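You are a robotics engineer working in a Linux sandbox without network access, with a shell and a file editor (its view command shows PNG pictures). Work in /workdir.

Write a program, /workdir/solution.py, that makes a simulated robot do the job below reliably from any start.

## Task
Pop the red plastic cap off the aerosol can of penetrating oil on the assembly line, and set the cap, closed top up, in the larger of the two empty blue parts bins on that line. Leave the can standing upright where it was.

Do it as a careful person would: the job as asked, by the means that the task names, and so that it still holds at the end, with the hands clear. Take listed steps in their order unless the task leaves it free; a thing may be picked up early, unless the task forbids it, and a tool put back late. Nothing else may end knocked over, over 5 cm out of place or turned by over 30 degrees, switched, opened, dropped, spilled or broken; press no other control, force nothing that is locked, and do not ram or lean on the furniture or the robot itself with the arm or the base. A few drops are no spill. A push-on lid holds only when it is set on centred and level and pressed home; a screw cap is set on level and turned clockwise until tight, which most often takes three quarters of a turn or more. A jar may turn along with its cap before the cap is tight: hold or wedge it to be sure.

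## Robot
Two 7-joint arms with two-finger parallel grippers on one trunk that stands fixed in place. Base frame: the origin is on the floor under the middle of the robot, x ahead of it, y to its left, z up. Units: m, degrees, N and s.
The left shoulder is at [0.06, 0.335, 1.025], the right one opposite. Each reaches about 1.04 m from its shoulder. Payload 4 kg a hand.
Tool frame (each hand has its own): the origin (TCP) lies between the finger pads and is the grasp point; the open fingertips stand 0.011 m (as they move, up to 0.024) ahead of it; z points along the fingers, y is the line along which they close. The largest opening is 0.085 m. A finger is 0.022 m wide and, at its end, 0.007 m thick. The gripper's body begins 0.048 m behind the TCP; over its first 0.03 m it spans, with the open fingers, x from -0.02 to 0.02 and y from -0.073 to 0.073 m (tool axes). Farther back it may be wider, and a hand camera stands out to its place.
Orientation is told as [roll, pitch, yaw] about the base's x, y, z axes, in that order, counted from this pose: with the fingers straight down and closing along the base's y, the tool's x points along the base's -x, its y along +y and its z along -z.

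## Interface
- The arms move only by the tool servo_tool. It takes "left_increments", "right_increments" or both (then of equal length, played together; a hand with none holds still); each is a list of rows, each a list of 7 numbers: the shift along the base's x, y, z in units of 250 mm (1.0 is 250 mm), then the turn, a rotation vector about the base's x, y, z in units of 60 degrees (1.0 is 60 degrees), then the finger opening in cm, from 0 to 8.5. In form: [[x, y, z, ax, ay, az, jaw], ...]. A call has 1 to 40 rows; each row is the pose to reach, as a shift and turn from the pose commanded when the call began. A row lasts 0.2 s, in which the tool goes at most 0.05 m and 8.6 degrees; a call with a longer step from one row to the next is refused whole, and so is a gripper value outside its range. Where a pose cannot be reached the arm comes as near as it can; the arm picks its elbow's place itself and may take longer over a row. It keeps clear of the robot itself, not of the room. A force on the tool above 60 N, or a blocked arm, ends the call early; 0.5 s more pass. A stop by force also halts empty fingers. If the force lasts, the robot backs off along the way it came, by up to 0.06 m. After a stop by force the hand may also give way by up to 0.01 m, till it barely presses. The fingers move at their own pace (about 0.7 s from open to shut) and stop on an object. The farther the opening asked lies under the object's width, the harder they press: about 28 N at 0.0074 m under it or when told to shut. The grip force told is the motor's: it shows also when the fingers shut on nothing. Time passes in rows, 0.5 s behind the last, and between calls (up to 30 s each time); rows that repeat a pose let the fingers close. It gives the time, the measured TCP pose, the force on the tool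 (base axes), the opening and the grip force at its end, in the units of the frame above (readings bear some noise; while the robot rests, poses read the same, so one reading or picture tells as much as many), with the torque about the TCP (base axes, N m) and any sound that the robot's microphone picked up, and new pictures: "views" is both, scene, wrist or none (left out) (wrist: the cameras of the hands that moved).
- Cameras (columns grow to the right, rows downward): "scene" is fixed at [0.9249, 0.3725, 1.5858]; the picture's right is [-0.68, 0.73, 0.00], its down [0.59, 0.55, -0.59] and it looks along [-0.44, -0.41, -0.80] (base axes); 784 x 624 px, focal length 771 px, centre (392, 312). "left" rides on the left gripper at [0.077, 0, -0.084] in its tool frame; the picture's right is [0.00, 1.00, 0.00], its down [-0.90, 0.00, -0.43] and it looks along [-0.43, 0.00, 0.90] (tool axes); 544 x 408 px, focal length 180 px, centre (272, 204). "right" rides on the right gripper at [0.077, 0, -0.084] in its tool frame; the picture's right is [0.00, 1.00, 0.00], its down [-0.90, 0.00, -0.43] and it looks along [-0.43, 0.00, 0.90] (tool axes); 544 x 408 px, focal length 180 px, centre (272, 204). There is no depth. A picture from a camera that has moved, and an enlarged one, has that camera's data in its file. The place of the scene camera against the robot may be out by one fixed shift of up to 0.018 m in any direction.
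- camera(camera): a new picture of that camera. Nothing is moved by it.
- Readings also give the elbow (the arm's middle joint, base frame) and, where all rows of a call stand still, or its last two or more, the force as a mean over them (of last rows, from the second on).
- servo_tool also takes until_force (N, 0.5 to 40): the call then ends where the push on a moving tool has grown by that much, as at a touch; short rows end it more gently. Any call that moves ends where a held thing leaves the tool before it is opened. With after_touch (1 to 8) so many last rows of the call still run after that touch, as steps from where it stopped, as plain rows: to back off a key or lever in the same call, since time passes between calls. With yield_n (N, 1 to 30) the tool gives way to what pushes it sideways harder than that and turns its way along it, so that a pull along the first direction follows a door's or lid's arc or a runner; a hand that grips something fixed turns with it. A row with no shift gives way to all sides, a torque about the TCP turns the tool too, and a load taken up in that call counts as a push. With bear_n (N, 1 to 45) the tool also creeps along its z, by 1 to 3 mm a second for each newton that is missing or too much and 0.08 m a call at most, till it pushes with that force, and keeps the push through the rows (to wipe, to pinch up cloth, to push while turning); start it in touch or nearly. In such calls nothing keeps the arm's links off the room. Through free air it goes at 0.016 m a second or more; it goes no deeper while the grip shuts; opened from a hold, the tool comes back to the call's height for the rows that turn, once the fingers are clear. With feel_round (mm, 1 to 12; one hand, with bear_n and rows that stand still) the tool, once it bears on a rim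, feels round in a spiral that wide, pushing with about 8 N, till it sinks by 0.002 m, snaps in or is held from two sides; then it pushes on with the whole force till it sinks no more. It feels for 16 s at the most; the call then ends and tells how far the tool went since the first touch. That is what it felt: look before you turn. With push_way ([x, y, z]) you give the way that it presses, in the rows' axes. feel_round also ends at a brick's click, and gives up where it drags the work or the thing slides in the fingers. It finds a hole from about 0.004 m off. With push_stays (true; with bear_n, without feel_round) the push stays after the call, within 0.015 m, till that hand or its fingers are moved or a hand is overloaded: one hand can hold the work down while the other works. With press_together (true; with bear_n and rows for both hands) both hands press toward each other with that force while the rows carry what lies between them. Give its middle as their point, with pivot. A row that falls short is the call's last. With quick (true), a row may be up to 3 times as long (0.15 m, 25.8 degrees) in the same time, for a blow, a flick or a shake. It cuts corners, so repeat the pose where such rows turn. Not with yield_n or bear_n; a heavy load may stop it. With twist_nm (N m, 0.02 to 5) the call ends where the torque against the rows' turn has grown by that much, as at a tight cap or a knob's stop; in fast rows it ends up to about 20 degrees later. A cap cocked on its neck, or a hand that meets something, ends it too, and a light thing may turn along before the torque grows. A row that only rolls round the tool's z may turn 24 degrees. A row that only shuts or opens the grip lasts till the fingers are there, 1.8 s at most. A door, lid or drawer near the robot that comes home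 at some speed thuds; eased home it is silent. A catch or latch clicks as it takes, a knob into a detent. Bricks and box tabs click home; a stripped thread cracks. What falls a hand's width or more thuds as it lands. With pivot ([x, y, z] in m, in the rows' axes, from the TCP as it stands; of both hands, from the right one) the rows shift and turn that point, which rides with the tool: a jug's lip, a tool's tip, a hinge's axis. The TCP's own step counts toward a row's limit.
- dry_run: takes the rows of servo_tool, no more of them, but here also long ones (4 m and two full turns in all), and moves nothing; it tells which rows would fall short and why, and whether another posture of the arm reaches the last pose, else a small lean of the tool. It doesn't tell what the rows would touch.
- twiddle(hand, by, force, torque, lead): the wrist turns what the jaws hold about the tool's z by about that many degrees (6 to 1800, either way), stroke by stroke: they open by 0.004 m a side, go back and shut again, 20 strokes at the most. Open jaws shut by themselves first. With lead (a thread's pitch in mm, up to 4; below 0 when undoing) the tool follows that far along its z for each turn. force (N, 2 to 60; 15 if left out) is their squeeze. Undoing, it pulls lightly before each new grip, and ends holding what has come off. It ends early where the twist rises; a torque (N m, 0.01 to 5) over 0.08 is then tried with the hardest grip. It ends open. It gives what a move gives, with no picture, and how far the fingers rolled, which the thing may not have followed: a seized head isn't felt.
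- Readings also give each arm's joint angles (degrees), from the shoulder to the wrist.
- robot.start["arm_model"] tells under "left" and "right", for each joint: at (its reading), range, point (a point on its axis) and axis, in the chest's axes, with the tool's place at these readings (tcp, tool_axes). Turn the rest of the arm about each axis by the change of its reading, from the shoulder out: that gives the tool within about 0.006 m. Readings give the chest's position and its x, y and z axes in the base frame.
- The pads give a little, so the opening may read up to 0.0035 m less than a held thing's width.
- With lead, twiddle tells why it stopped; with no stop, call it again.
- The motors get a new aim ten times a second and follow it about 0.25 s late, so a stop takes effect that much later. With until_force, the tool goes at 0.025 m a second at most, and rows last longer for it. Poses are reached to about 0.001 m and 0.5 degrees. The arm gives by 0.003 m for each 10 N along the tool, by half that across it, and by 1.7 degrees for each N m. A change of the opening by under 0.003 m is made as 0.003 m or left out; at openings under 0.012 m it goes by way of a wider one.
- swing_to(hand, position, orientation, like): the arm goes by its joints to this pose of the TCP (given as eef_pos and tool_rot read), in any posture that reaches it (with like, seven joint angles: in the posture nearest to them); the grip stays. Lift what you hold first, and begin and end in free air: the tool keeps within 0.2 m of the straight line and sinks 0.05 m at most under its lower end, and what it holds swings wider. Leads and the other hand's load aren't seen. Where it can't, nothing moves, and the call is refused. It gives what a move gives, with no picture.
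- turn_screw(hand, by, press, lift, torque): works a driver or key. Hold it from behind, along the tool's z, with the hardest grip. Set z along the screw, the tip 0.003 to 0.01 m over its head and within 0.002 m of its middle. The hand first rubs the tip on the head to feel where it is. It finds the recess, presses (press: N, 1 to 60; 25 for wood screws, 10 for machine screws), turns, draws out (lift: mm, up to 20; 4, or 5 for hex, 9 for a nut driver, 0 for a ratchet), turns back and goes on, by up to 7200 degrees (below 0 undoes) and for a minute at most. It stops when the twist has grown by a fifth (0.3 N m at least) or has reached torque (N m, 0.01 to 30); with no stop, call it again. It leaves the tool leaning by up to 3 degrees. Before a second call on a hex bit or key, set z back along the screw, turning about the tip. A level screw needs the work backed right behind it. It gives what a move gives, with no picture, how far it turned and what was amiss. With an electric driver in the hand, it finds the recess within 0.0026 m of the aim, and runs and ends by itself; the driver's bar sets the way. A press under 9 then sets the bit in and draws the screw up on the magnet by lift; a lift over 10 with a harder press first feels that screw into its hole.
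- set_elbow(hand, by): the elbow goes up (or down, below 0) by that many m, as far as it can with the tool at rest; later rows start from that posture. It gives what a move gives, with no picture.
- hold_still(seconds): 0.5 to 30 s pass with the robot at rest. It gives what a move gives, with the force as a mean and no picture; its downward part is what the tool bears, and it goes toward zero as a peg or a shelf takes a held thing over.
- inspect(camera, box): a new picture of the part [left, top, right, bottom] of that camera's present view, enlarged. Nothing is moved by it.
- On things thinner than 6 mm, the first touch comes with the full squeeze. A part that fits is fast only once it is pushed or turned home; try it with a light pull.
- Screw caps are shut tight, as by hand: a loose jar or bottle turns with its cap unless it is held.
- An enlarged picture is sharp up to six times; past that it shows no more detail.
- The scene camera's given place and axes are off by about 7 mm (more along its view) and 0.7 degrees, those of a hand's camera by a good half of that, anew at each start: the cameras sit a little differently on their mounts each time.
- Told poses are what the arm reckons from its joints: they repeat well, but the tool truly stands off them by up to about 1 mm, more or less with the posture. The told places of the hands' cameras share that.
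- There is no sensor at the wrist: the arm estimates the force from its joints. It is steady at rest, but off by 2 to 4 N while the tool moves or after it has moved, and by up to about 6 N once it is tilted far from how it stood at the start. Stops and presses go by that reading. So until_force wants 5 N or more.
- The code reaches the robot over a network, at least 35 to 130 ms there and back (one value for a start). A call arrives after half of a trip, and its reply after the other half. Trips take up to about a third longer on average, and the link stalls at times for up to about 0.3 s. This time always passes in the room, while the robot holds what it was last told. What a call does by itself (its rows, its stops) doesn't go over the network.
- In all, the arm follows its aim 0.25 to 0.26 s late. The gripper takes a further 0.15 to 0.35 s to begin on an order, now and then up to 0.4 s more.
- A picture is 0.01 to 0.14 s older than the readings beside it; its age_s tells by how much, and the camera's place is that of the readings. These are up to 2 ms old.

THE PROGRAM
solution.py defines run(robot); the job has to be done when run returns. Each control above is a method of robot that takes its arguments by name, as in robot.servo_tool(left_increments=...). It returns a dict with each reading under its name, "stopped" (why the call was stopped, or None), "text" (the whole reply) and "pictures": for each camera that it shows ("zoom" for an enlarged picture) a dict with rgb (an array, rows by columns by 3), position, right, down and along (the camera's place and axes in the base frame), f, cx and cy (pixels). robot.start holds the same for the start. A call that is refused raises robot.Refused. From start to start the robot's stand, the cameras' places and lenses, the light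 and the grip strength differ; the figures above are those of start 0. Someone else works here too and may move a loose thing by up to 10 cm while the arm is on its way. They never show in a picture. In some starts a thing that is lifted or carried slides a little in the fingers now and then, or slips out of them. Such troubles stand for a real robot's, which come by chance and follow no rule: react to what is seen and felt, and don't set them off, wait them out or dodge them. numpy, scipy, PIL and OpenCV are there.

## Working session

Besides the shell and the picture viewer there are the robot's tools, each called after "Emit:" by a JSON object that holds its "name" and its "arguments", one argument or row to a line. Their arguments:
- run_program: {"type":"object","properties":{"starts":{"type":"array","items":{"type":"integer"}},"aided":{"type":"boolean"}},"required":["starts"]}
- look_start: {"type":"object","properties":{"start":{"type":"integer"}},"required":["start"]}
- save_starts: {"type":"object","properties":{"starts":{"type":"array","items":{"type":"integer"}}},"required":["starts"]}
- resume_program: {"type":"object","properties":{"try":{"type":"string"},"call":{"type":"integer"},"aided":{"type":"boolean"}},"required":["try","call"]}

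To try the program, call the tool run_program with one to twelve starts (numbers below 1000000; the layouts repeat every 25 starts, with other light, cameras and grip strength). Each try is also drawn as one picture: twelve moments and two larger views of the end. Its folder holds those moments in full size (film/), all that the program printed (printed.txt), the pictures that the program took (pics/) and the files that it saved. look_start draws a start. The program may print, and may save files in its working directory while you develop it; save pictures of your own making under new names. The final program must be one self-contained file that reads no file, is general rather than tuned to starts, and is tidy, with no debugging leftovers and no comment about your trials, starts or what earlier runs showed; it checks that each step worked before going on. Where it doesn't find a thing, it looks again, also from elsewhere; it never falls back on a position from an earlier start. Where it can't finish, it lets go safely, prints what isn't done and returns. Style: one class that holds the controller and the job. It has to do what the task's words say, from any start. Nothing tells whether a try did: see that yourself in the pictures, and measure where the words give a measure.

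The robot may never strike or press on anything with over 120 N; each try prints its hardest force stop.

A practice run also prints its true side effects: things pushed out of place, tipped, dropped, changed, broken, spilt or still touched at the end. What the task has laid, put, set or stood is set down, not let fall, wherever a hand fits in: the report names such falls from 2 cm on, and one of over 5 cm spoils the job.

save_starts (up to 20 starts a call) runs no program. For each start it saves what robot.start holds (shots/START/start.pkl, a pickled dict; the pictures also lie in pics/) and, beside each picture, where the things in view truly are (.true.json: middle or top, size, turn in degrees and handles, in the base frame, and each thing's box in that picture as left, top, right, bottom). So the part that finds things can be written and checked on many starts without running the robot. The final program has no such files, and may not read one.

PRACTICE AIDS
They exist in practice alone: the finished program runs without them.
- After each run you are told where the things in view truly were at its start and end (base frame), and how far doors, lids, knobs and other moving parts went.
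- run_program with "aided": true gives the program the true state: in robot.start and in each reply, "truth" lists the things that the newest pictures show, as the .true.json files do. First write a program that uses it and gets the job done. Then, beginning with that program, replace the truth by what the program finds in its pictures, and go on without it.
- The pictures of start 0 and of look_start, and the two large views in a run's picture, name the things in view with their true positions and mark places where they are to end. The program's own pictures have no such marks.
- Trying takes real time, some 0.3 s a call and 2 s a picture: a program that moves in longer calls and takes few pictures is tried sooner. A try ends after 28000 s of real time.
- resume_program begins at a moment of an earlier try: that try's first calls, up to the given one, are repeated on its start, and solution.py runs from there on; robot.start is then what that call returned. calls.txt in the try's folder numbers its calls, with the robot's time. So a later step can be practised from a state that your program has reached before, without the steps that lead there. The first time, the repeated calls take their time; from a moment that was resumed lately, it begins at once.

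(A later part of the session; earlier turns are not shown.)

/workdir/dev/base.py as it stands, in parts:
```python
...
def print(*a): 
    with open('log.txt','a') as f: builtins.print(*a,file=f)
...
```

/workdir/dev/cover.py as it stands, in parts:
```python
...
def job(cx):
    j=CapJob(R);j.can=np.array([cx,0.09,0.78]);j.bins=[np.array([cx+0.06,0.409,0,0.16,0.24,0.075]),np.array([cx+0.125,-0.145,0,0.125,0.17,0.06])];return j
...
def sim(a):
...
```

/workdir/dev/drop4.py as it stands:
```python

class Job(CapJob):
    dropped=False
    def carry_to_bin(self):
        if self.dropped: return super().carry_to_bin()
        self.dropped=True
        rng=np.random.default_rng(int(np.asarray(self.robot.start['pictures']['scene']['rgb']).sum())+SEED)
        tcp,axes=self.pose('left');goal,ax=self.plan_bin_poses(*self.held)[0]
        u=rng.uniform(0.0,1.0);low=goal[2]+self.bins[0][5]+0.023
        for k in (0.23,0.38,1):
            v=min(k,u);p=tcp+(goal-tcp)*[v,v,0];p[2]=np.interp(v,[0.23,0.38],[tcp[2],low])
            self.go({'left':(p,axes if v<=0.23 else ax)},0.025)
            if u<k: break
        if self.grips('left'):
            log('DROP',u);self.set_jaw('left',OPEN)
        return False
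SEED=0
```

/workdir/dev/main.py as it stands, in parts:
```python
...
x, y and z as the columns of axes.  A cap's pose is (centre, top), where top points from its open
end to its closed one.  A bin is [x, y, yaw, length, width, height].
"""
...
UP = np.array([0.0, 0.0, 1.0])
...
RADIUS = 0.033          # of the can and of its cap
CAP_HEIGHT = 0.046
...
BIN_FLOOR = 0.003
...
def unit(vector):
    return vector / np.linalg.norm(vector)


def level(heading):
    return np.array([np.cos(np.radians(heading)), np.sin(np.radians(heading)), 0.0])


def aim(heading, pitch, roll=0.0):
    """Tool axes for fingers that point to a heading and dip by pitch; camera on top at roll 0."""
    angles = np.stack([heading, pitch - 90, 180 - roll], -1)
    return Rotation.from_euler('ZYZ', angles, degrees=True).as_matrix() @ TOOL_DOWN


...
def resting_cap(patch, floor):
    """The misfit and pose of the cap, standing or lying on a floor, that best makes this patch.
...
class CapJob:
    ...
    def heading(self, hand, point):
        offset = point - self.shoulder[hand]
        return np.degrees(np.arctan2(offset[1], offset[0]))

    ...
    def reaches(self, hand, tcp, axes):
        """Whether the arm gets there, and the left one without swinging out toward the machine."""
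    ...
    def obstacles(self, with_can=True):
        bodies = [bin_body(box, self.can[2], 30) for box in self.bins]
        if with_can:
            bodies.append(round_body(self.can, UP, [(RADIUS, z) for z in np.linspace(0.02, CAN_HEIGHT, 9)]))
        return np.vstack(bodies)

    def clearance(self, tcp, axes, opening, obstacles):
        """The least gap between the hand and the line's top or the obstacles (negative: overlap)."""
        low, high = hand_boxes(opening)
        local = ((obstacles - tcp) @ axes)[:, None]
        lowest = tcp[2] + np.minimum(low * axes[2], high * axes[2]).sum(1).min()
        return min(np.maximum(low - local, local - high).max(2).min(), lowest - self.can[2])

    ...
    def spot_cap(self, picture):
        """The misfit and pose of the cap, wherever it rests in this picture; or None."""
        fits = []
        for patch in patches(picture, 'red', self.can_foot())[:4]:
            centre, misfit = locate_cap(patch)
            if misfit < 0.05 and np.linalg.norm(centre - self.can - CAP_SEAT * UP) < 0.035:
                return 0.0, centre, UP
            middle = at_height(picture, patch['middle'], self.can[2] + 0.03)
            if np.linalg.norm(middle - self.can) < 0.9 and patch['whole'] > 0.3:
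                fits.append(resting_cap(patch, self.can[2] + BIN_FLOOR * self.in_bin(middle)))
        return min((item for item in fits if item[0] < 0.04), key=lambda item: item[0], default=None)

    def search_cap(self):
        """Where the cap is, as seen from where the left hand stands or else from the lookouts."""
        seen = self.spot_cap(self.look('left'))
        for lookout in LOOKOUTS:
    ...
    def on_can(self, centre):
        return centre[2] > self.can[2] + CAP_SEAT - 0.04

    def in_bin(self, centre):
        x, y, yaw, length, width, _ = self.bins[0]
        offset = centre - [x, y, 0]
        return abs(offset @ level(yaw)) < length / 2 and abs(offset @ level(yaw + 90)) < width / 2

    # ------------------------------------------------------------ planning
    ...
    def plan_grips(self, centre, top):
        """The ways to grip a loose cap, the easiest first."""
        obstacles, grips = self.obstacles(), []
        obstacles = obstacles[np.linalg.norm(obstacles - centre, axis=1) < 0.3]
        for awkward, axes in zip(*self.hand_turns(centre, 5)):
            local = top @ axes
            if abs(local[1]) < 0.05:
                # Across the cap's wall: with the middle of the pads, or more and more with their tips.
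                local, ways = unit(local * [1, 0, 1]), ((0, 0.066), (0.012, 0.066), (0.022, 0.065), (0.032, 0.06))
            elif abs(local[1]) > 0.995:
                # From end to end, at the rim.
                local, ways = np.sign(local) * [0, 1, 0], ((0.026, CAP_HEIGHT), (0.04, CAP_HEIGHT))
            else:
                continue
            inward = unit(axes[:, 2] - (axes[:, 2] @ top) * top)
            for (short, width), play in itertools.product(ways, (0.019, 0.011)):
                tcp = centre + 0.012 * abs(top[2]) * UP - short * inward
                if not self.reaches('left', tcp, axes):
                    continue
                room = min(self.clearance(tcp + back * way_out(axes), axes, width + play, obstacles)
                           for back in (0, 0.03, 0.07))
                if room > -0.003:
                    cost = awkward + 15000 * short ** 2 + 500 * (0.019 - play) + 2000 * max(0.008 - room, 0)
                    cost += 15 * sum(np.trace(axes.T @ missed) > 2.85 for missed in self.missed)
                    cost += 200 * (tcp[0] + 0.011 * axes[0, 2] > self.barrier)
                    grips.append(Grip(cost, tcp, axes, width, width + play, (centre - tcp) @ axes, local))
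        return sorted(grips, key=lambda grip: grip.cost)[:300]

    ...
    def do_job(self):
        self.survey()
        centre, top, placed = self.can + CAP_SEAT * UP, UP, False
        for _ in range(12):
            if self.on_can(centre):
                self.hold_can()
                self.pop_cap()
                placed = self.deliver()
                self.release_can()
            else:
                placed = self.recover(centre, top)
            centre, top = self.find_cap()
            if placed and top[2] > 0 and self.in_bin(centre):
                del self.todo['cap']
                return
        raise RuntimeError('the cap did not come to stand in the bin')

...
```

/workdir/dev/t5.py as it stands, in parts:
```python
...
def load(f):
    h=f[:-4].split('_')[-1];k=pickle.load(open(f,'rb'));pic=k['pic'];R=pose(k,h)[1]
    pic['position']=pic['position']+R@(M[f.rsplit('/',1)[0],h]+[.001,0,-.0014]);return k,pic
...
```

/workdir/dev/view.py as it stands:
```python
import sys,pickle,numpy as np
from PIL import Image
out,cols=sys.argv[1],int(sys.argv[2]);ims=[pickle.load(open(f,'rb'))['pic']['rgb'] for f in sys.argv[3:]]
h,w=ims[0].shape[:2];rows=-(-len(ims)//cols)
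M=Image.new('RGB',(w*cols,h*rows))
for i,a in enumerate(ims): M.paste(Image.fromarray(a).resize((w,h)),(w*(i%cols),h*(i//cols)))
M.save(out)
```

Emit:
{"name": "run_program", "arguments": {
  "starts": [14,15,16,17,18,19,20,21,22,23],
  "aided": true
}}

```text
start 14: the program ran to its end; ended at 107 s after 60 calls; force stops 0; side effects: none; picture: runs/035_start14/film.png
truly, at the start (base frame, m): penetrating oil can middle [0.94, 0.09, 0.861], turned 0.0 degrees
truly, at the end (base frame, m): penetrating oil can middle [0.94, 0.09, 0.861], turned -1.0 degrees; parts bin middle [1.0, 0.409, 0.817], turned 0.0 degrees; lid middle [0.999, 0.408, 0.806], turned -127.0 degrees; pump body middle [1.218, 0.321, 0.907], turned -93.0 degrees; pump body middle [1.214, 0.571, 0.907], turned -93.0 degrees; assembly line stop button middle [0.665, -0.49, 0.765], slid to 0.0 (shut 0.0, open 0.01)
truly, parts that move: marking machine head slides from -7 (shut) to 22 (open) mm: 0 at the start, 0 to 0 on the way, 0 at the end; assembly line stop button slides from 0 (shut) to 10 (open) mm: 0 at the start, 0 to 0 on the way, 0 at the end
Done: the cap stands closed top up in the larger bin, and the can where it was.

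start 15: the program ran to its end; ended at 142 s after 95 calls; force stops 0; side effects: none; picture: runs/035_start15/film.png
truly, at the start (base frame, m): penetrating oil can middle [0.89, 0.09, 0.861], turned 0.0 degrees
truly, at the end (base frame, m): penetrating oil can middle [0.892, 0.088, 0.861], turned -2.0 degrees; lid middle [0.929, 0.3, 0.878], turned 18.0 degrees
truly, parts that move: assembly line stop button slides from 0 (shut) to 10 (open) mm: 0 at the start, 0 to 0 on the way, 0 at the end; marking machine head slides from -7 (shut) to 22 (open) mm: 0 at the start, 0 to 0 on the way, 0 at the end
Not done: the cap is off the can but not set in the bin; the cap cannot be seen well enough to pick it up.

start 16: the program ran to its end; ended at 109 s after 61 calls; force stops 0; side effects: none; picture: runs/035_start16/film.png
truly, at the start (base frame, m): penetrating oil can middle [0.94, 0.09, 0.861], turned 0.0 degrees
truly, at the end (base frame, m): penetrating oil can middle [0.942, 0.088, 0.861], turned -1.0 degrees; parts bin middle [1.0, 0.409, 0.817], turned 0.0 degrees; lid middle [0.997, 0.408, 0.806], turned 56.0 degrees; pump body middle [1.218, 0.321, 0.907], turned -93.0 degrees; pump body middle [1.214, 0.571, 0.907], turned -93.0 degrees; assembly line stop button middle [0.665, -0.49, 0.765], slid to 0.0 (shut 0.0, open 0.01)
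truly, parts that move: assembly line stop button slides from 0 (shut) to 10 (open) mm: 0 at the start, 0 to 0 on the way, 0 at the end; marking machine head slides from -7 (shut) to 22 (open) mm: 0 at the start, 0 to 0 on the way, 0 at the end
Done: the cap stands closed top up in the larger bin, and the can where it was.

start 17: the program ran to its end; ended at 155 s after 82 calls; force stops 0; side effects: none; picture: runs/035_start17/film.png
truly, at the start (base frame, m): penetrating oil can middle [0.89, 0.09, 0.861], turned 0.0 degrees
truly, at the end (base frame, m): penetrating oil can middle [0.889, 0.089, 0.861], turned 0.0 degrees; parts bin middle [0.945, 0.42, 0.817], turned 6.0 degrees; lid middle [0.939, 0.42, 0.806], turned -22.0 degrees; pump body middle [1.168, 0.321, 0.907], turned -93.0 degrees; pump body middle [1.164, 0.571, 0.907], turned -93.0 degrees; assembly line stop button middle [0.615, -0.49, 0.765], slid to 0.0 (shut 0.0, open 0.01)
truly, parts that move: assembly line stop button slides from 0 (shut) to 10 (open) mm: 0 at the start, 0 to 0 on the way, 0 at the end
Done: the cap stands closed top up in the larger bin, and the can where it was.

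start 18: the program ran to its end; ended at 220 s after 102 calls; force stops 0; side effects: none; picture: runs/035_start18/film.png
truly, at the start (base frame, m): penetrating oil can middle [0.94, 0.09, 0.861], turned 0.0 degrees
truly, at the end (base frame, m): penetrating oil can middle [0.942, 0.089, 0.861], turned -1.0 degrees; parts bin middle [1.0, 0.409, 0.817], turned 0.0 degrees; lid middle [0.998, 0.408, 0.806], turned 28.0 degrees; pump body middle [1.218, 0.321, 0.907], turned -93.0 degrees; pump body middle [1.214, 0.571, 0.907], turned -93.0 degrees; assembly line stop button middle [0.665, -0.49, 0.765], slid to 0.0 (shut 0.0, open 0.01)
truly, parts that move: assembly line stop button slides from 0 (shut) to 10 (open) mm: 0 at the start, 0 to 0 on the way, 0 at the end
Done: the cap stands closed top up in the larger bin, and the can where it was.

start 19: the program ran to its end; ended at 108 s after 61 calls; force stops 0; side effects: none; picture: runs/035_start19/film.png
truly, at the start (base frame, m): penetrating oil can middle [0.89, 0.09, 0.861], turned 0.0 degrees
truly, at the end (base frame, m): penetrating oil can middle [0.891, 0.089, 0.861], turned -1.0 degrees; parts bin middle [0.95, 0.409, 0.817], turned 0.0 degrees; lid middle [0.951, 0.409, 0.806], turned 20.0 degrees; pump body middle [1.168, 0.321, 0.907], turned -93.0 degrees; pump body middle [1.164, 0.571, 0.907], turned -93.0 degrees
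truly, parts that move: assembly line stop button slides from 0 (shut) to 10 (open) mm: 0 at the start, 0 to 0 on the way, 0 at the end
Done: the cap stands closed top up in the larger bin, and the can where it was.

start 20: the program ran to its end; ended at 66 s after 39 calls; force stops 0; side effects: none; picture: runs/035_start20/film.png
truly, at the start (base frame, m): penetrating oil can middle [0.94, 0.09, 0.861], turned 0.0 degrees
truly, at the end (base frame, m): penetrating oil can middle [0.941, 0.089, 0.861], turned -1.0 degrees; parts bin middle [1.0, 0.409, 0.817], turned 0.0 degrees; lid middle [1.024, 0.383, 0.806], turned 15.0 degrees; pump body middle [1.218, 0.321, 0.907], turned -93.0 degrees; pump body middle [1.214, 0.571, 0.907], turned -93.0 degrees; assembly line stop button middle [0.665, -0.49, 0.765], slid to 0.0 (shut 0.0, open 0.01); pump body middle [1.204, 0.071, 0.907], turned -93.0 degrees
truly, parts that move: assembly line stop button slides from 0 (shut) to 10 (open) mm: 0 at the start, 0 to 0 on the way, 0 at the end
Not done: the cap is off the can but not set in the bin; the left hand cannot get at the cap where it lies.

start 21: the program ran to its end; ended at 109 s after 62 calls; force stops 0; side effects: none; picture: runs/035_start21/film.png
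truly, at the start (base frame, m): penetrating oil can middle [0.89, 0.09, 0.861], turned 0.0 degrees
truly, at the end (base frame, m): penetrating oil can middle [0.892, 0.089, 0.861], turned -1.0 degrees; parts bin middle [0.951, 0.409, 0.817], turned 0.0 degrees; lid middle [0.947, 0.409, 0.806], turned 37.0 degrees; pump body middle [1.168, 0.321, 0.907], turned -93.0 degrees; pump body middle [1.164, 0.571, 0.907], turned -93.0 degrees; assembly line stop button middle [0.615, -0.49, 0.765], slid to 0.0 (shut 0.0, open 0.01)
truly, parts that move: assembly line stop button slides from 0 (shut) to 10 (open) mm: 0 at the start, 0 to 0 on the way, 0 at the end
Done: the cap stands closed top up in the larger bin, and the can where it was.

start 22: the program ran to its end; ended at 112 s after 62 calls; force stops 0; side effects: none; picture: runs/035_start22/film.png
truly, at the start (base frame, m): penetrating oil can middle [0.89, 0.09, 0.861], turned 0.0 degrees
truly, at the end (base frame, m): penetrating oil can middle [0.891, 0.09, 0.861], turned -1.0 degrees; parts bin middle [0.952, 0.409, 0.817], turned 0.0 degrees; lid middle [0.961, 0.409, 0.806], turned 46.0 degrees; pump body middle [1.168, 0.321, 0.907], turned -93.0 degrees; pump body middle [1.164, 0.571, 0.907], turned -93.0 degrees
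truly, parts that move: assembly line stop button slides from 0 (shut) to 10 (open) mm: 0 at the start, 0 to 0 on the way, 0 at the end
Done: the cap stands closed top up in the larger bin, and the can where it was.

start 23: the program ran to its end; ended at 212 s after 104 calls; force stops 0; side effects: none; picture: runs/035_start23/film.png
truly, at the start (base frame, m): penetrating oil can middle [0.89, 0.09, 0.861], turned 0.0 degrees
truly, at the end (base frame, m): penetrating oil can middle [0.89, 0.091, 0.861], turned 0.0 degrees; parts bin middle [0.95, 0.409, 0.817], turned 0.0 degrees; lid middle [0.949, 0.408, 0.806], turned -135.0 degrees; pump body middle [1.168, 0.321, 0.907], turned -93.0 degrees; pump body middle [1.164, 0.571, 0.907], turned -93.0 degrees
truly, parts that move: assembly line stop button slides from 0 (shut) to 10 (open) mm: 0 at the start, 0 to 0 on the way, 0 at the end
Done: the cap stands closed top up in the larger bin, and the can where it was.
```

```bash
cd /workdir && python dev/summ.py runs/035_start{15,17,18,20,23}; grep "spot_cap\|enlarged" runs/035_start15/log.txt | head -8 | cut -c1-150; python dev/view.py dev/o.png 2 $(ls runs/035_start15/*left.pkl | sed -n '10,11p') $(ls runs/035_start20/*.pkl | tail -2)
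```

```text
== 035_start15 Not done
DROP 0.66
== 035_start17 Done: th
DROP 0.57
 found [[0.937,0.150,0.802],[-0.0,-0.0,-1.0]] true [0.925,0.272,0.906],1,21.0 >p45 h31 x-0.35 y-0.61
   grip c27 p20 h-44 x0.94 y-0.00 w0.065 o0.076 d0.025 True  SLIP
 found [[0.876,0.260,0.802],[0.0,0.0,1.0]] true [0.876,0.26,0.803],0,4.0
   grip c4 p55 h27 x0.57 y0.05 w0.066 o0.085 d0.012 True  low 0.0025 [0.94,0.42,0.806],1,-22.0
 found [[0.940,0.420,0.805],[0.0,0.0,1.0]] true [0.939,0.42,0.806],0,-22.0
== 035_start18 Done: th
DROP 0.56
 found [[0.968,0.178,0.803],[-0.0,-0.0,-1.0]] true [0.969,0.18,0.803],180,-29.0 >p50 h32 x-0.32 y-0.56
   grip c11 p15 h-17 x0.97 y-0.00 w0.066 o0.085 d0.017 True  low 0.0016 [0.919,0.203,0.815],83,14.0
 found [[0.923,0.202,0.813],[0.014,0.999,0.0]] true [0.925,0.204,0.812],90,-1.0 >p25 h-8 x0.91 y-0.00
   grip c16 p50 h-40 x-0.32 y0.56 w0.065 o0.084 d0.022 True  low -0.0013 [0.917,0.202,0.804],2,15.0
 found [[0.915,0.201,0.803],[0.0,0.0,1.0]] true [0.918,0.202,0.803],0,15.0
   grip c0 p50 h-9 x0.64 y-0.00 w0.066 o0.085 d0.012 True  low 0.0004 [0.999,0.408,0.807],3,28.0
 found [[0.996,0.406,0.806],[0.0,0.0,1.0]] true [0.998,0.408,0.806],0,28.0
== 035_start20 Not done
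DROP 0.92
 found [[1.022,0.382,0.805],[0.0,0.0,1.0]] true [1.024,0.383,0.806],0,15.0
== 035_start23 Done: th
DROP 0.24
 found [[0.758,0.251,0.802],[-0.0,-0.0,-1.0]] true [0.759,0.25,0.803],180,127.0 >p50 h31 x-0.32 y-0.56
   grip c2 p20 h-6 x0.94 y-0.00 w0.066 o0.085 d0.017 True  low 0.0011 [0.866,0.206,0.813],89,-11.0
 found [[0.863,0.203,0.812],[0.089,0.996,0.0]] true [0.865,0.205,0.813],91,0.0 >p20 h-9 x0.94 y-0.00
   grip c10 p60 h-33 x-0.21 y0.45 w0.066 o0.085 d0.012 True  low -0.0009 [0.867,0.204,0.807],8,-151.0
 found [[0.862,0.204,0.802],[0.0,0.0,1.0]] true [0.864,0.206,0.803],0,-149.0
   grip c0 p55 h-9 x0.57 y-0.00 w0.066 o0.085 d0.012 True  low 0.0016 [0.949,0.408,0.806],0,-135.0
 found [[0.947,0.406,0.805],[0.0,0.0,1.0]] true [0.949,0.408,0.806],0,-135.0
spot_cap ['{..}'] -> None (0.5s)
spot_cap ['{..}'] -> None (0.5s)
spot_cap ['{..}'] -> None (0.7s)
spot_cap ['{..}'] -> None (0.8s)
spot_cap ['{..}'] -> [0.0241, [0.9576, 0.3629, 0.8166], [0.8171, 0.5765, 0.0]] (0.5s)
spot_cap ['{..}'] -> None (0.6s)
spot_cap ['{..}'] -> None (0.5s)
spot_cap ['{..}'] -> None (0.5s)
```

View /workdir/dev/o.png

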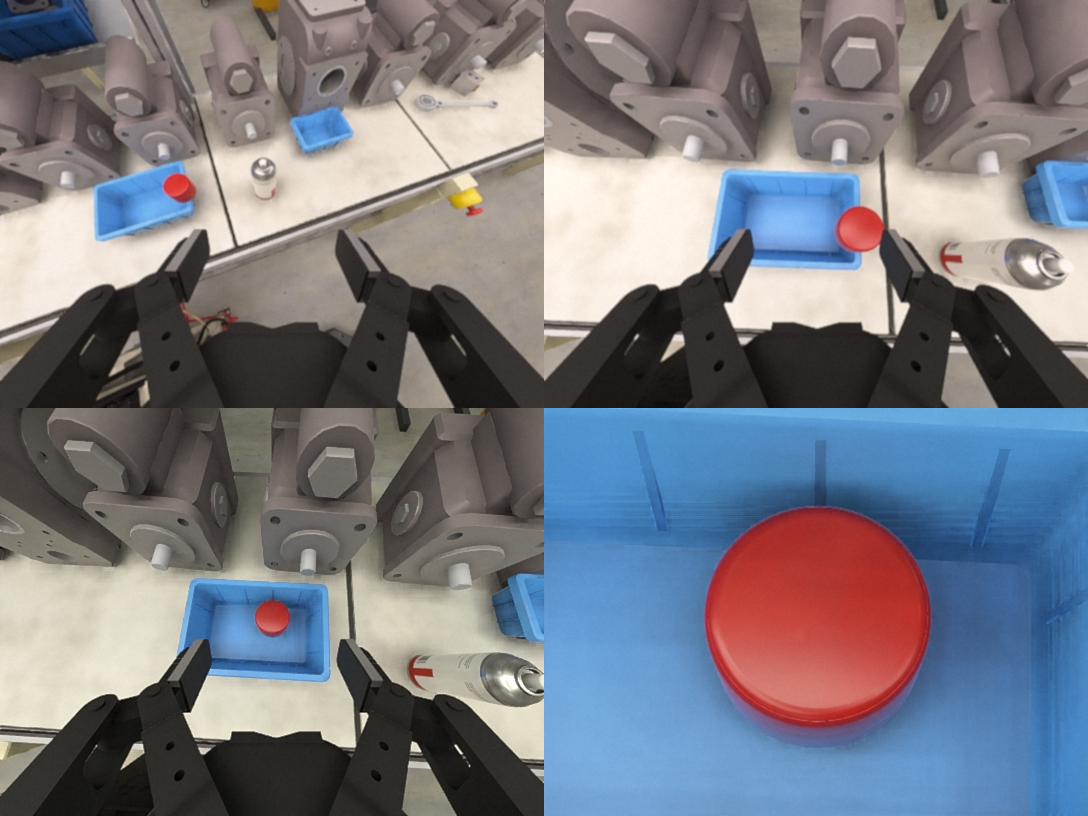

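```bash
cd /workdir && tail -6 runs/035_start20/log.txt | cut -c1-250; grep track_bin runs/035_start20/log.txt | tail -1; cat > dev/t12.py <<'EOF'
import sys;sys.path.insert(0,'dev')
from cover import *
d=pickle.load(open(sorted(__import__('glob').glob('runs/035_start20/*.pkl'))[-1],'rb'))
j=job(0.94);j.can=d['can'];j.bins=d['bins'];c=np.array([1.022,0.382,0.805])
print(j.can,j.bins[0])
ob=j.obstacles()
for short in(0,0.012,0.022,0.032):
  for up in (0.012,0.02):
    row=[]
    for pitch in(30,35,38,40,42,45,47,50):
        ax=aim(j.heading('left',c),pitch);tcp=c+up*UP-short*unit(ax[:,2]*[1,1,0])
        row.append('%s%6.3f'%('R' if j.reaches('left',tcp,ax) else '-',j.clearance(tcp,ax,0.077,ob)))
    print(short,up,*row)
EOF
python dev/t12.py
```

```text
spot_cap ['{..}'] -> [0.0019, [1.0223, 0.3822, 0.805], [0.0, 0.0, 1.0]] (0.5s)
enlarged_cap ['{..}', [1.0228, 0.3821, 0.805]] -> [0.0019, [1.0223, 0.3822, 0.805], [0.0, 0.0, 1.0]] (0.5s)
find_cap [] -> [[1.0223, 0.3822, 0.805], [0.0, 0.0, 1.0]] (2.0s)
plan_grips [[1.0223, 0.3822, 0.805], [0.0, 0.0, 1.0]] -> [] (0.7s)
plan_regrip [[]] -> None (2.1s)
END [('lid', [1.024, 0.383, 0.806], 0, 15.0), ('pen', [0.941, 0.089, 0.861], 0, -1.0), ('par', [1.0, 0.409, 0.817], 0, 0.0)] {'left': [-0.0022, -0.001, -0.0036], 'right': [-0.0041, 0.0018, 0.0]}
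track_bin ['{..}'] -> 0.0021 (0.2s) [[0.9973, 0.4078, -0.1159, 0.1558, 0.2346, 0.0781], [1.0615, -0.1464, 0.145, 0.1201, 0.1672, 0.0645]]
[0.94157889 0.0899035  0.7790242 ] [ 0.99731038  0.40776974 -0.11587984  0.15581219  0.23464096  0.07810495]
0 0.012 R-0.018 R-0.018 R-0.016 R-0.017 --0.015 --0.012 --0.011 --0.008
0 0.02 R-0.018 R-0.018 R-0.016 R-0.013 --0.009 --0.007 --0.005 --0.003
0.012 0.012 R-0.012 R-0.016 R-0.014 R-0.014 R-0.012 --0.011 --0.010 --0.008
0.012 0.02 R-0.013 R-0.011 R-0.010 R-0.009 R-0.007 --0.005 --0.004 --0.002
0.022 0.012 R-0.013 R-0.014 R-0.010 R-0.007 R-0.005 R-0.004 --0.003 --0.001
0.022 0.02 R-0.014 R-0.007 R-0.004 R-0.001 R-0.000 R 0.001 - 0.003 - 0.005
0.032 0.012 R-0.017 R-0.020 R-0.016 R-0.014 R-0.011 R-0.008 R-0.005 --0.002
0.032 0.02 R-0.019 R-0.013 R-0.010 R-0.008 R-0.006 R-0.002 R-0.000 - 0.003
```

```bash
cd /workdir && python - <<'EOF'
s=open('dev/main.py').read()
def rep(a,b,n=1):
    global s
    assert s.count(a)==n,(s.count(a),a)
    s=s.replace(a,b)
rep('''                fits.append(resting_cap(patch, self.can[2] + BIN_FLOOR * self.in_bin(middle)))
''','''                fits.append(resting_cap(patch, self.can[2] + BIN_FLOOR * self.in_bin(middle)))
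                if fits[-1][0] > 0.015:
                    on_rim = resting_cap(patch, self.can[2] + self.bins[0][5])
                    if on_rim[2][2] and self.in_bin(on_rim[1], 0.015) and not self.in_bin(on_rim[1], -0.025):
                        fits.append(on_rim)
''')
rep('''    def in_bin(self, centre):
        x, y, yaw, length, width, _ = self.bins[0]
        offset = centre - [x, y, 0]
        return abs(offset @ level(yaw)) < length / 2 and abs(offset @ level(yaw + 90)) < width / 2
''','''    def in_bin(self, centre, margin=0.0):
        """Whether a point lies within the larger bin's outline, widened by margin."""
        x, y, yaw, length, width, _ = self.bins[0]
        offset = centre - [x, y, 0]
        return max(abs(offset @ level(yaw)) - length / 2, abs(offset @ level(yaw + 90)) - width / 2) < margin
''')
rep('''            x, y, yaw''','''            x, y, yaw''',0)
rep('''            for (short, width), play in itertools.product(ways, (0.019, 0.011)):
                tcp = centre + 0.012 * abs(top[2]) * UP - short * inward
''','''            for (short, width), high, play in itertools.product(ways, heights, (0.019, 0.011)):
                tcp = centre + high * UP - short * inward
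''')
rep('''        obstacles = obstacles[np.linalg.norm(obstacles - centre, axis=1) < 0.3]
''','''        obstacles = obstacles[np.linalg.norm(obstacles - centre, axis=1) < 0.3]
        heights = (0.012, 0.02) if abs(top[2]) > 0.5 else (0,)
''')
rep('''                    cost = awkward + 15000 * short ** 2 + 500 * (0.019 - play) + 2000 * max(0.008 - room, 0)
''','''                    cost = awkward + 15000 * short ** 2 + 500 * (high - play) + 2000 * max(0.008 - room, 0)
''')
rep('''            if placed and top[2] > 0 and self.in_bin(centre):
                del self.todo['cap']
                return
''','''            standing = top[2] > 0 and self.in_bin(centre, -RADIUS) and centre[2] < self.can[2] + CAP_HEIGHT
            if placed and standing:
                del self.todo['cap']
                return
            self.todo['cap'] = ('the cap is still on the can' if self.on_can(centre) else
                                'the cap stands in the bin, but it fell there' if standing else
                                'the cap is off the can but not set in the bin')
''')
rep('''        raise RuntimeError('the cap did not come to stand in the bin')''','''        raise RuntimeError('the tries are used up')''')
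open('dev/main.py','w').write(s)
EOF
cat > dev/t13.py <<'EOF'
import sys,glob;sys.path.insert(0,'dev')
from cover import *
for f in sorted(glob.glob('runs/035_start15/*.pkl'))[13:24]:
    d=pickle.load(open(f,'rb'));j=job(0.94);j.can=d['can'];j.bins=d['bins']
    s=j.spot_cap(d['pic']);print(f[-12:],s and (round(s[0],4),s[1].round(3),s[2].round(1)))
t=time.time();print(sim((0.89,np.array([0.929,0.3,0.878]),UP)),time.time()-t)
t=time.time();print(sim((0.94,np.array([0.98,0.3,0.878]),UP)),time.time()-t)
t=time.time();print(sim((0.94,np.array([1.024,0.383,0.806]),UP)),time.time()-t)
EOF
python dev/t13.py
```

```text
014_left.pkl (np.float64(0.0025), array([0.93 , 0.3  , 0.882]), array([0., 0., 1.]))
015_left.pkl (np.float64(0.0037), array([0.926, 0.299, 0.882]), array([0., 0., 1.]))
16_right.pkl (np.float64(0.004), array([0.917, 0.29 , 0.882]), array([0., 0., 1.]))
017_left.pkl (np.float64(0.0068), array([0.928, 0.298, 0.882]), array([0., 0., 1.]))
18_right.pkl (np.float64(0.0028), array([0.917, 0.291, 0.882]), array([0., 0., 1.]))
019_left.pkl (np.float64(0.0034), array([0.929, 0.302, 0.882]), array([0., 0., 1.]))
020_left.pkl (np.float64(0.0041), array([0.928, 0.302, 0.882]), array([0., 0., 1.]))
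021_left.pkl (np.float64(0.0032), array([0.925, 0.299, 0.882]), array([0., 0., 1.]))
22_right.pkl (np.float64(0.004), array([0.917, 0.29 , 0.882]), array([0., 0., 1.]))
023_left.pkl None
24_right.pkl (np.float64(0.0029), array([0.917, 0.291, 0.882]), array([0., 0., 1.]))
('ok0', ['h-2p35r0']) 6.783623933792114
('ok0', ['h-2p35r0']) 4.732775926589966
('ok0', ['h3p45r0']) 1.820791244506836
```

```bash
cd /workdir && cat dev/main.py dev/trace.py dev/drop4.py > solution.py && python -c "import solution"
```

```text
(no output)
```

Emit:
{"name": "run_program", "arguments": {
  "starts": [15,20,26,29,32,37,39,41,43,45],
  "aided": true
}}

```text
start 15: the program ran to its end; ended at 432 s after 211 calls; force stops 0; side effects: store lubricant can/cap on the floor; picture: runs/036_start15/film.png
truly, at the start (base frame, m): penetrating oil can middle [0.89, 0.09, 0.861], turned 0.0 degrees
truly, at the end (base frame, m): penetrating oil can middle [0.897, 0.086, 0.861], turned -4.0 degrees
truly, parts that move: assembly line stop button slides from 0 (shut) to 10 (open) mm: 0 at the start, 0 to 0 on the way, 0 at the end; marking machine head slides from -7 (shut) to 22 (open) mm: 0 at the start, 0 to 0 on the way, 0 at the end
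Not done: the cap is off the can but not set in the bin; the cap is not to be seen on the line.

start 20: the program ran to its end; ended at 177 s after 99 calls; force stops 0; side effects: store lubricant can/cap on the floor; store lubricant can/cap was dropped, not set down; picture: runs/036_start20/film.png
truly, at the start (base frame, m): penetrating oil can middle [0.94, 0.09, 0.861], turned 0.0 degrees
truly, at the end (base frame, m): penetrating oil can middle [0.94, 0.089, 0.861], turned 0.0 degrees; marking machine head middle [0.515, 0.699, 0.972], slid to 0.0 (shut -0.007, open 0.022)
truly, parts that move: assembly line stop button slides from 0 (shut) to 10 (open) mm: 0 at the start, 0 to 0 on the way, 0 at the end; marking machine head slides from -7 (shut) to 22 (open) mm: 0 at the start, 0 to 0 on the way, 0 at the end
Not done: the cap is off the can but not set in the bin; the cap is not to be seen on the line.

start 26: the program ran to its end; ended at 308 s after 157 calls; force stops 0; side effects: store lubricant can/cap on the floor; picture: runs/036_start26/film.png
truly, at the start (base frame, m): penetrating oil can middle [0.94, 0.09, 0.861], turned 0.0 degrees
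truly, at the end (base frame, m): penetrating oil can middle [0.941, 0.089, 0.861], turned -1.0 degrees; marking machine head middle [0.515, 0.699, 0.972], slid to 0.0 (shut -0.007, open 0.022)
truly, parts that move: assembly line stop button slides from 0 (shut) to 10 (open) mm: 0 at the start, 0 to 0 on the way, 0 at the end; marking machine head slides from -7 (shut) to 22 (open) mm: 0 at the start, 0 to 0 on the way, 0 at the end
Not done: the cap is off the can but not set in the bin; the cap is not to be seen on the line.

start 29: the program ran to its end; ended at 103 s after 62 calls; force stops 0; side effects: none; picture: runs/036_start29/film.png
truly, at the start (base frame, m): penetrating oil can middle [0.94, 0.09, 0.861], turned 0.0 degrees
truly, at the end (base frame, m): penetrating oil can middle [0.94, 0.09, 0.861], turned 0.0 degrees; parts bin middle [1.0, 0.409, 0.817], turned 0.0 degrees; lid middle [1.009, 0.409, 0.806], turned 57.0 degrees; pump body middle [1.218, 0.321, 0.907], turned -93.0 degrees; pump body middle [1.214, 0.571, 0.907], turned -93.0 degrees; assembly line stop button middle [0.665, -0.49, 0.765], slid to 0.0 (shut 0.0, open 0.01)
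truly, parts that move: assembly line stop button slides from 0 (shut) to 10 (open) mm: 0 at the start, 0 to 0 on the way, 0 at the end
Done: the cap stands closed top up in the larger bin, and the can where it was.

start 32: the program ran to its end; ended at 114 s after 65 calls; force stops 0; side effects: none; picture: runs/036_start32/film.png
truly, at the start (base frame, m): penetrating oil can middle [0.94, 0.09, 0.861], turned 0.0 degrees
truly, at the end (base frame, m): penetrating oil can middle [0.941, 0.089, 0.861], turned -1.0 degrees; parts bin middle [1.001, 0.409, 0.817], turned 0.0 degrees; lid middle [1.012, 0.41, 0.806], turned 36.0 degrees; pump body middle [1.218, 0.321, 0.907], turned -93.0 degrees; pump body middle [1.214, 0.571, 0.907], turned -93.0 degrees; assembly line stop button middle [0.665, -0.49, 0.765], slid to 0.0 (shut 0.0, open 0.01)
truly, parts that move: assembly line stop button slides from 0 (shut) to 10 (open) mm: 0 at the start, 0 to 0 on the way, 0 at the end
Done: the cap stands closed top up in the larger bin, and the can where it was.

start 37: the program ran to its end; ended at 105 s after 62 calls; force stops 0; side effects: none; picture: runs/036_start37/film.png
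truly, at the start (base frame, m): penetrating oil can middle [0.94, 0.09, 0.861], turned 0.0 degrees; marking machine head middle [0.515, 0.699, 0.972], slid to 0.0 (shut -0.007, open 0.022); name plate middle [0.29, 0.565, 0.791], turned 0.0 degrees
truly, at the end (base frame, m): penetrating oil can middle [0.939, 0.091, 0.861], turned 0.0 degrees; parts bin middle [1.0, 0.409, 0.817], turned 0.0 degrees; lid middle [0.999, 0.409, 0.806], turned 18.0 degrees; pump body middle [1.218, 0.321, 0.907], turned -93.0 degrees; pump body middle [1.214, 0.571, 0.907], turned -93.0 degrees; assembly line stop button middle [0.665, -0.49, 0.765], slid to 0.0 (shut 0.0, open 0.01)
truly, parts that move: marking machine head slides from -7 (shut) to 22 (open) mm: 0 at the start, 0 to 0 on the way, 0 at the end; assembly line stop button slides from 0 (shut) to 10 (open) mm: 0 at the start, 0 to 0 on the way, 0 at the end
Done: the cap stands closed top up in the larger bin, and the can where it was.

start 39: the program ran to its end; ended at 62 s after 40 calls; force stops 0; side effects: none; picture: runs/036_start39/film.png
truly, at the start (base frame, m): penetrating oil can middle [0.94, 0.09, 0.861], turned 0.0 degrees
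truly, at the end (base frame, m): penetrating oil can middle [0.942, 0.088, 0.861], turned -2.0 degrees; parts bin middle [1.0, 0.409, 0.817], turned 0.0 degrees; lid middle [1.0, 0.357, 0.806], turned 15.0 degrees; pump body middle [1.218, 0.321, 0.907], turned -93.0 degrees; pump body middle [1.214, 0.571, 0.907], turned -93.0 degrees; assembly line stop button middle [0.665, -0.49, 0.765], slid to 0.0 (shut 0.0, open 0.01); pump body middle [1.204, 0.071, 0.907], turned -93.0 degrees
truly, parts that move: assembly line stop button slides from 0 (shut) to 10 (open) mm: 0 at the start, 0 to 0 on the way, 0 at the end
Not done: the cap stands in the bin, but it fell there; the left hand cannot get at the cap where it lies.

start 41: the program ran to its end; ended at 67 s after 40 calls; force stops 0; side effects: none; picture: runs/036_start41/film.png
truly, at the start (base frame, m): penetrating oil can middle [0.94, 0.09, 0.861], turned 0.0 degrees
truly, at the end (base frame, m): penetrating oil can middle [0.941, 0.089, 0.861], turned -1.0 degrees; lid middle [0.993, 0.349, 0.806], turned 16.0 degrees; parts bin middle [1.0, 0.409, 0.817], turned 0.0 degrees; pump body middle [1.218, 0.321, 0.907], turned -93.0 degrees; pump body middle [1.214, 0.571, 0.907], turned -93.0 degrees; assembly line stop button middle [0.665, -0.49, 0.765], slid to 0.0 (shut 0.0, open 0.01); pump body middle [1.204, 0.071, 0.907], turned -93.0 degrees
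truly, parts that move: assembly line stop button slides from 0 (shut) to 10 (open) mm: 0 at the start, 0 to 0 on the way, 0 at the end
Not done: the cap stands in the bin, but it fell there; the left hand cannot get at the cap where it lies.

start 43: the program ran to its end; ended at 67 s after 40 calls; force stops 0; side effects: none; picture: runs/036_start43/film.png
truly, at the start (base frame, m): penetrating oil can middle [0.94, 0.09, 0.861], turned 0.0 degrees
truly, at the end (base frame, m): penetrating oil can middle [0.941, 0.089, 0.861], turned -1.0 degrees; lid middle [0.986, 0.349, 0.806], turned 17.0 degrees; parts bin middle [1.0, 0.409, 0.817], turned 0.0 degrees; pump body middle [1.218, 0.321, 0.907], turned -93.0 degrees; pump body middle [1.214, 0.571, 0.907], turned -93.0 degrees; assembly line stop button middle [0.665, -0.49, 0.765], slid to 0.0 (shut 0.0, open 0.01); pump body middle [1.204, 0.071, 0.907], turned -93.0 degrees
truly, parts that move: assembly line stop button slides from 0 (shut) to 10 (open) mm: 0 at the start, 0 to 0 on the way, 0 at the end
Not done: the cap stands in the bin, but it fell there; the left hand cannot get at the cap where it lies.

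start 45: the program ran to its end; ended at 113 s after 64 calls; force stops 0; side effects: none; picture: runs/036_start45/film.png
truly, at the start (base frame, m): penetrating oil can middle [0.94, 0.09, 0.861], turned 0.0 degrees
truly, at the end (base frame, m): penetrating oil can middle [0.94, 0.09, 0.861], turned 0.0 degrees; parts bin middle [1.0, 0.409, 0.817], turned 0.0 degrees; lid middle [0.999, 0.408, 0.806], turned 16.0 degrees; pump body middle [1.218, 0.321, 0.907], turned -93.0 degrees; pump body middle [1.214, 0.571, 0.907], turned -93.0 degrees; assembly line stop button middle [0.665, -0.49, 0.765], slid to 0.0 (shut 0.0, open 0.01)
truly, parts that move: assembly line stop button slides from 0 (shut) to 10 (open) mm: 0 at the start, 0 to 0 on the way, 0 at the end
Done: the cap stands closed top up in the larger bin, and the can where it was.
```

```bash
cd /workdir && python dev/summ.py runs/036_start{15,20,26,29,32}; grep -h DROP runs/036_start{39,41,43}/log.txt
```

```text
== 036_start15 Not done
DROP 0.47
 found [[0.925,0.176,0.812],[0.068,-0.997,0.0]] true [0.926,0.177,0.813],90,4.0 >p15 h-9 x0.97 y-0.00 SLIP
   grip c20 p35 h6 x-0.00 y-0.82 w0.06 o0.079 d0.032 False
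 found [[0.946,0.177,0.812],[0.100,-0.994,0.0]] true [0.947,0.177,0.812],90,6.0 >p30 h-9 x-0.81 y-0.30 SLIP
   grip c28 p30 h14 x0.08 y0.86 w0.06 o0.079 d0.032 False
 found [[1.062,0.213,0.812],[0.453,-0.891,0.0]] true [1.062,0.213,0.813],90,27.0 >p40 h39 x0.59 y0.49
   grip c24 p30 h-15 x0.37 y-0.78 w0.06 o0.079 d0.032 False
 found [[1.070,0.211,0.812],[0.778,-0.627,0.0]] true [1.071,0.212,0.812],90,51.0 >p25 h39 x-0.69 y-0.58
   grip c32 p25 h-7 x-0.52 y0.74 w0.06 o0.079 d0.032 False
 found [[1.076,0.201,0.812],[0.954,-0.297,0.0]] true [1.076,0.202,0.813],90,73.0 >p15 h31 x0.97 y-0.00
   grip c29 p15 h-7 x0.84 y-0.48 w0.06 o0.079 d0.032 False
 found [[1.073,0.195,0.812],[0.959,-0.283,0.0]] true [1.074,0.196,0.812],90,74.0 >p15 h31 x0.97 y-0.00
   grip c35 p15 h-8 x0.88 y-0.41 w0.06 o0.079 d0.032 False
 found [[1.070,0.193,0.812],[0.976,-0.217,0.0]] true [1.07,0.194,0.812],90,77.0 >p15 h31 x0.97 y-0.00
   grip c23 p15 h-8 x0.95 y-0.17 w0.066 o0.085 d0.012 True  low 0.0002 [0.871,0.203,0.813],90,121.0
 found [[0.869,0.206,0.812],[0.855,0.518,0.0]] true [0.869,0.206,0.813],90,121.0 >p15 h-9 x0.97 y-0.00
   grip c-0 p60 h-41 x0.13 y0.48 w0.066 o0.085 d0.012 True  low 0.0008 [0.87,0.204,0.814],25,88.0
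 found [[0.856,0.207,0.802],[0.0,0.0,1.0]] true [0.855,0.208,0.803],0,81.0 SLIP
   grip c-4 p55 h-9 x0.57 y-0.00 w0.066 o0.085 d0.012 True 
== 036_start20 Not done
DROP 0.18
 found [[0.957,0.223,0.803],[-0.0,-0.0,-1.0]] true [0.958,0.224,0.803],180,-22.0 >p50 h32 x-0.32 y-0.56
   grip c1 p20 h17 x0.94 y-0.00 w0.066 o0.085 d0.017 True  low 0.0016 [0.918,0.201,0.813],91,-100.0
 found [[0.920,0.198,0.813],[0.099,0.995,0.0]] true [0.923,0.198,0.812],90,174.0 >p20 h-8 x0.94 y-0.00
   grip c1 p60 h-33 x-0.21 y0.45 w0.066 o0.085 d0.012 True  SLIP
== 036_start26 Not done
DROP 0.15
 found [[0.972,0.225,0.803],[-0.0,-0.0,-1.0]] true [0.97,0.224,0.803],180,-11.0 >p45 h32 x-0.35 y-0.61
   grip c6 p20 h17 x0.94 y-0.00 w0.065 o0.084 d0.025 True  low -0.0011 [0.917,0.201,0.814],85,23.0
 found [[0.918,0.201,0.813],[0.065,0.997,0.0]] true [0.916,0.202,0.813],91,-9.0 >p20 h-8 x0.94 y-0.00
   grip c1 p60 h-33 x-0.21 y0.45 w0.066 o0.085 d0.012 True  low 0.0019 [0.914,0.202,0.808],10,4.0
 found [[0.918,0.201,0.803],[0.0,0.0,1.0]] true [0.917,0.203,0.803],0,3.0
   grip c-4 p40 h-9 x0.77 y-0.00 w0.066 o0.085 d0.012 True  >p40 h-8 x0.77 y-0.00 SLIP short0.046 low 0.0584 [0.962,0.203,0.813],90,-101.0
 found [[0.963,0.201,0.813],[0.982,-0.188,0.0]] true [0.962,0.203,0.813],90,-101.0 >p35 h40 x0.63 y0.53 SLIP
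   grip c-2 p50 h-8 x0.64 y-0.00 w0.066 o0.077 d0.012 True 
 found [[0.824,0.258,0.813],[-0.353,0.935,0.0]] true [0.823,0.26,0.813],90,-160.0 >p25 h-8 x0.91 y-0.00
   grip c2 p55 h-29 x-0.41 y0.41 w0.066 o0.085 d0.012 True  SLIP
== 036_start29 Done: th
DROP 0.37
 found [[0.958,0.175,0.803],[0.0,0.0,1.0]] true [0.96,0.175,0.803],0,17.0
   grip c8 p50 h-34 x0.64 y-0.00 w0.066 o0.085 d0.023 True  low -0.0004 [1.009,0.409,0.807],2,56.0
 found [[1.007,0.408,0.806],[0.0,0.0,1.0]] true [1.009,0.409,0.806],0,57.0
== 036_start32 Done: th
DROP 0.39
 found [[0.975,0.190,0.803],[0.0,0.0,1.0]] true [0.978,0.19,0.803],0,19.0
   grip c2 p35 h-17 x0.82 y-0.00 w0.066 o0.085 d0.017 True  low -0.0003 [1.015,0.41,0.81],7,41.0
 found [[1.009,0.410,0.806],[0.0,0.0,1.0]] true [1.012,0.41,0.806],0,36.0
DROP 0.8366125334554662
DROP 0.8639758361840916
DROP 0.8088610890058392
```

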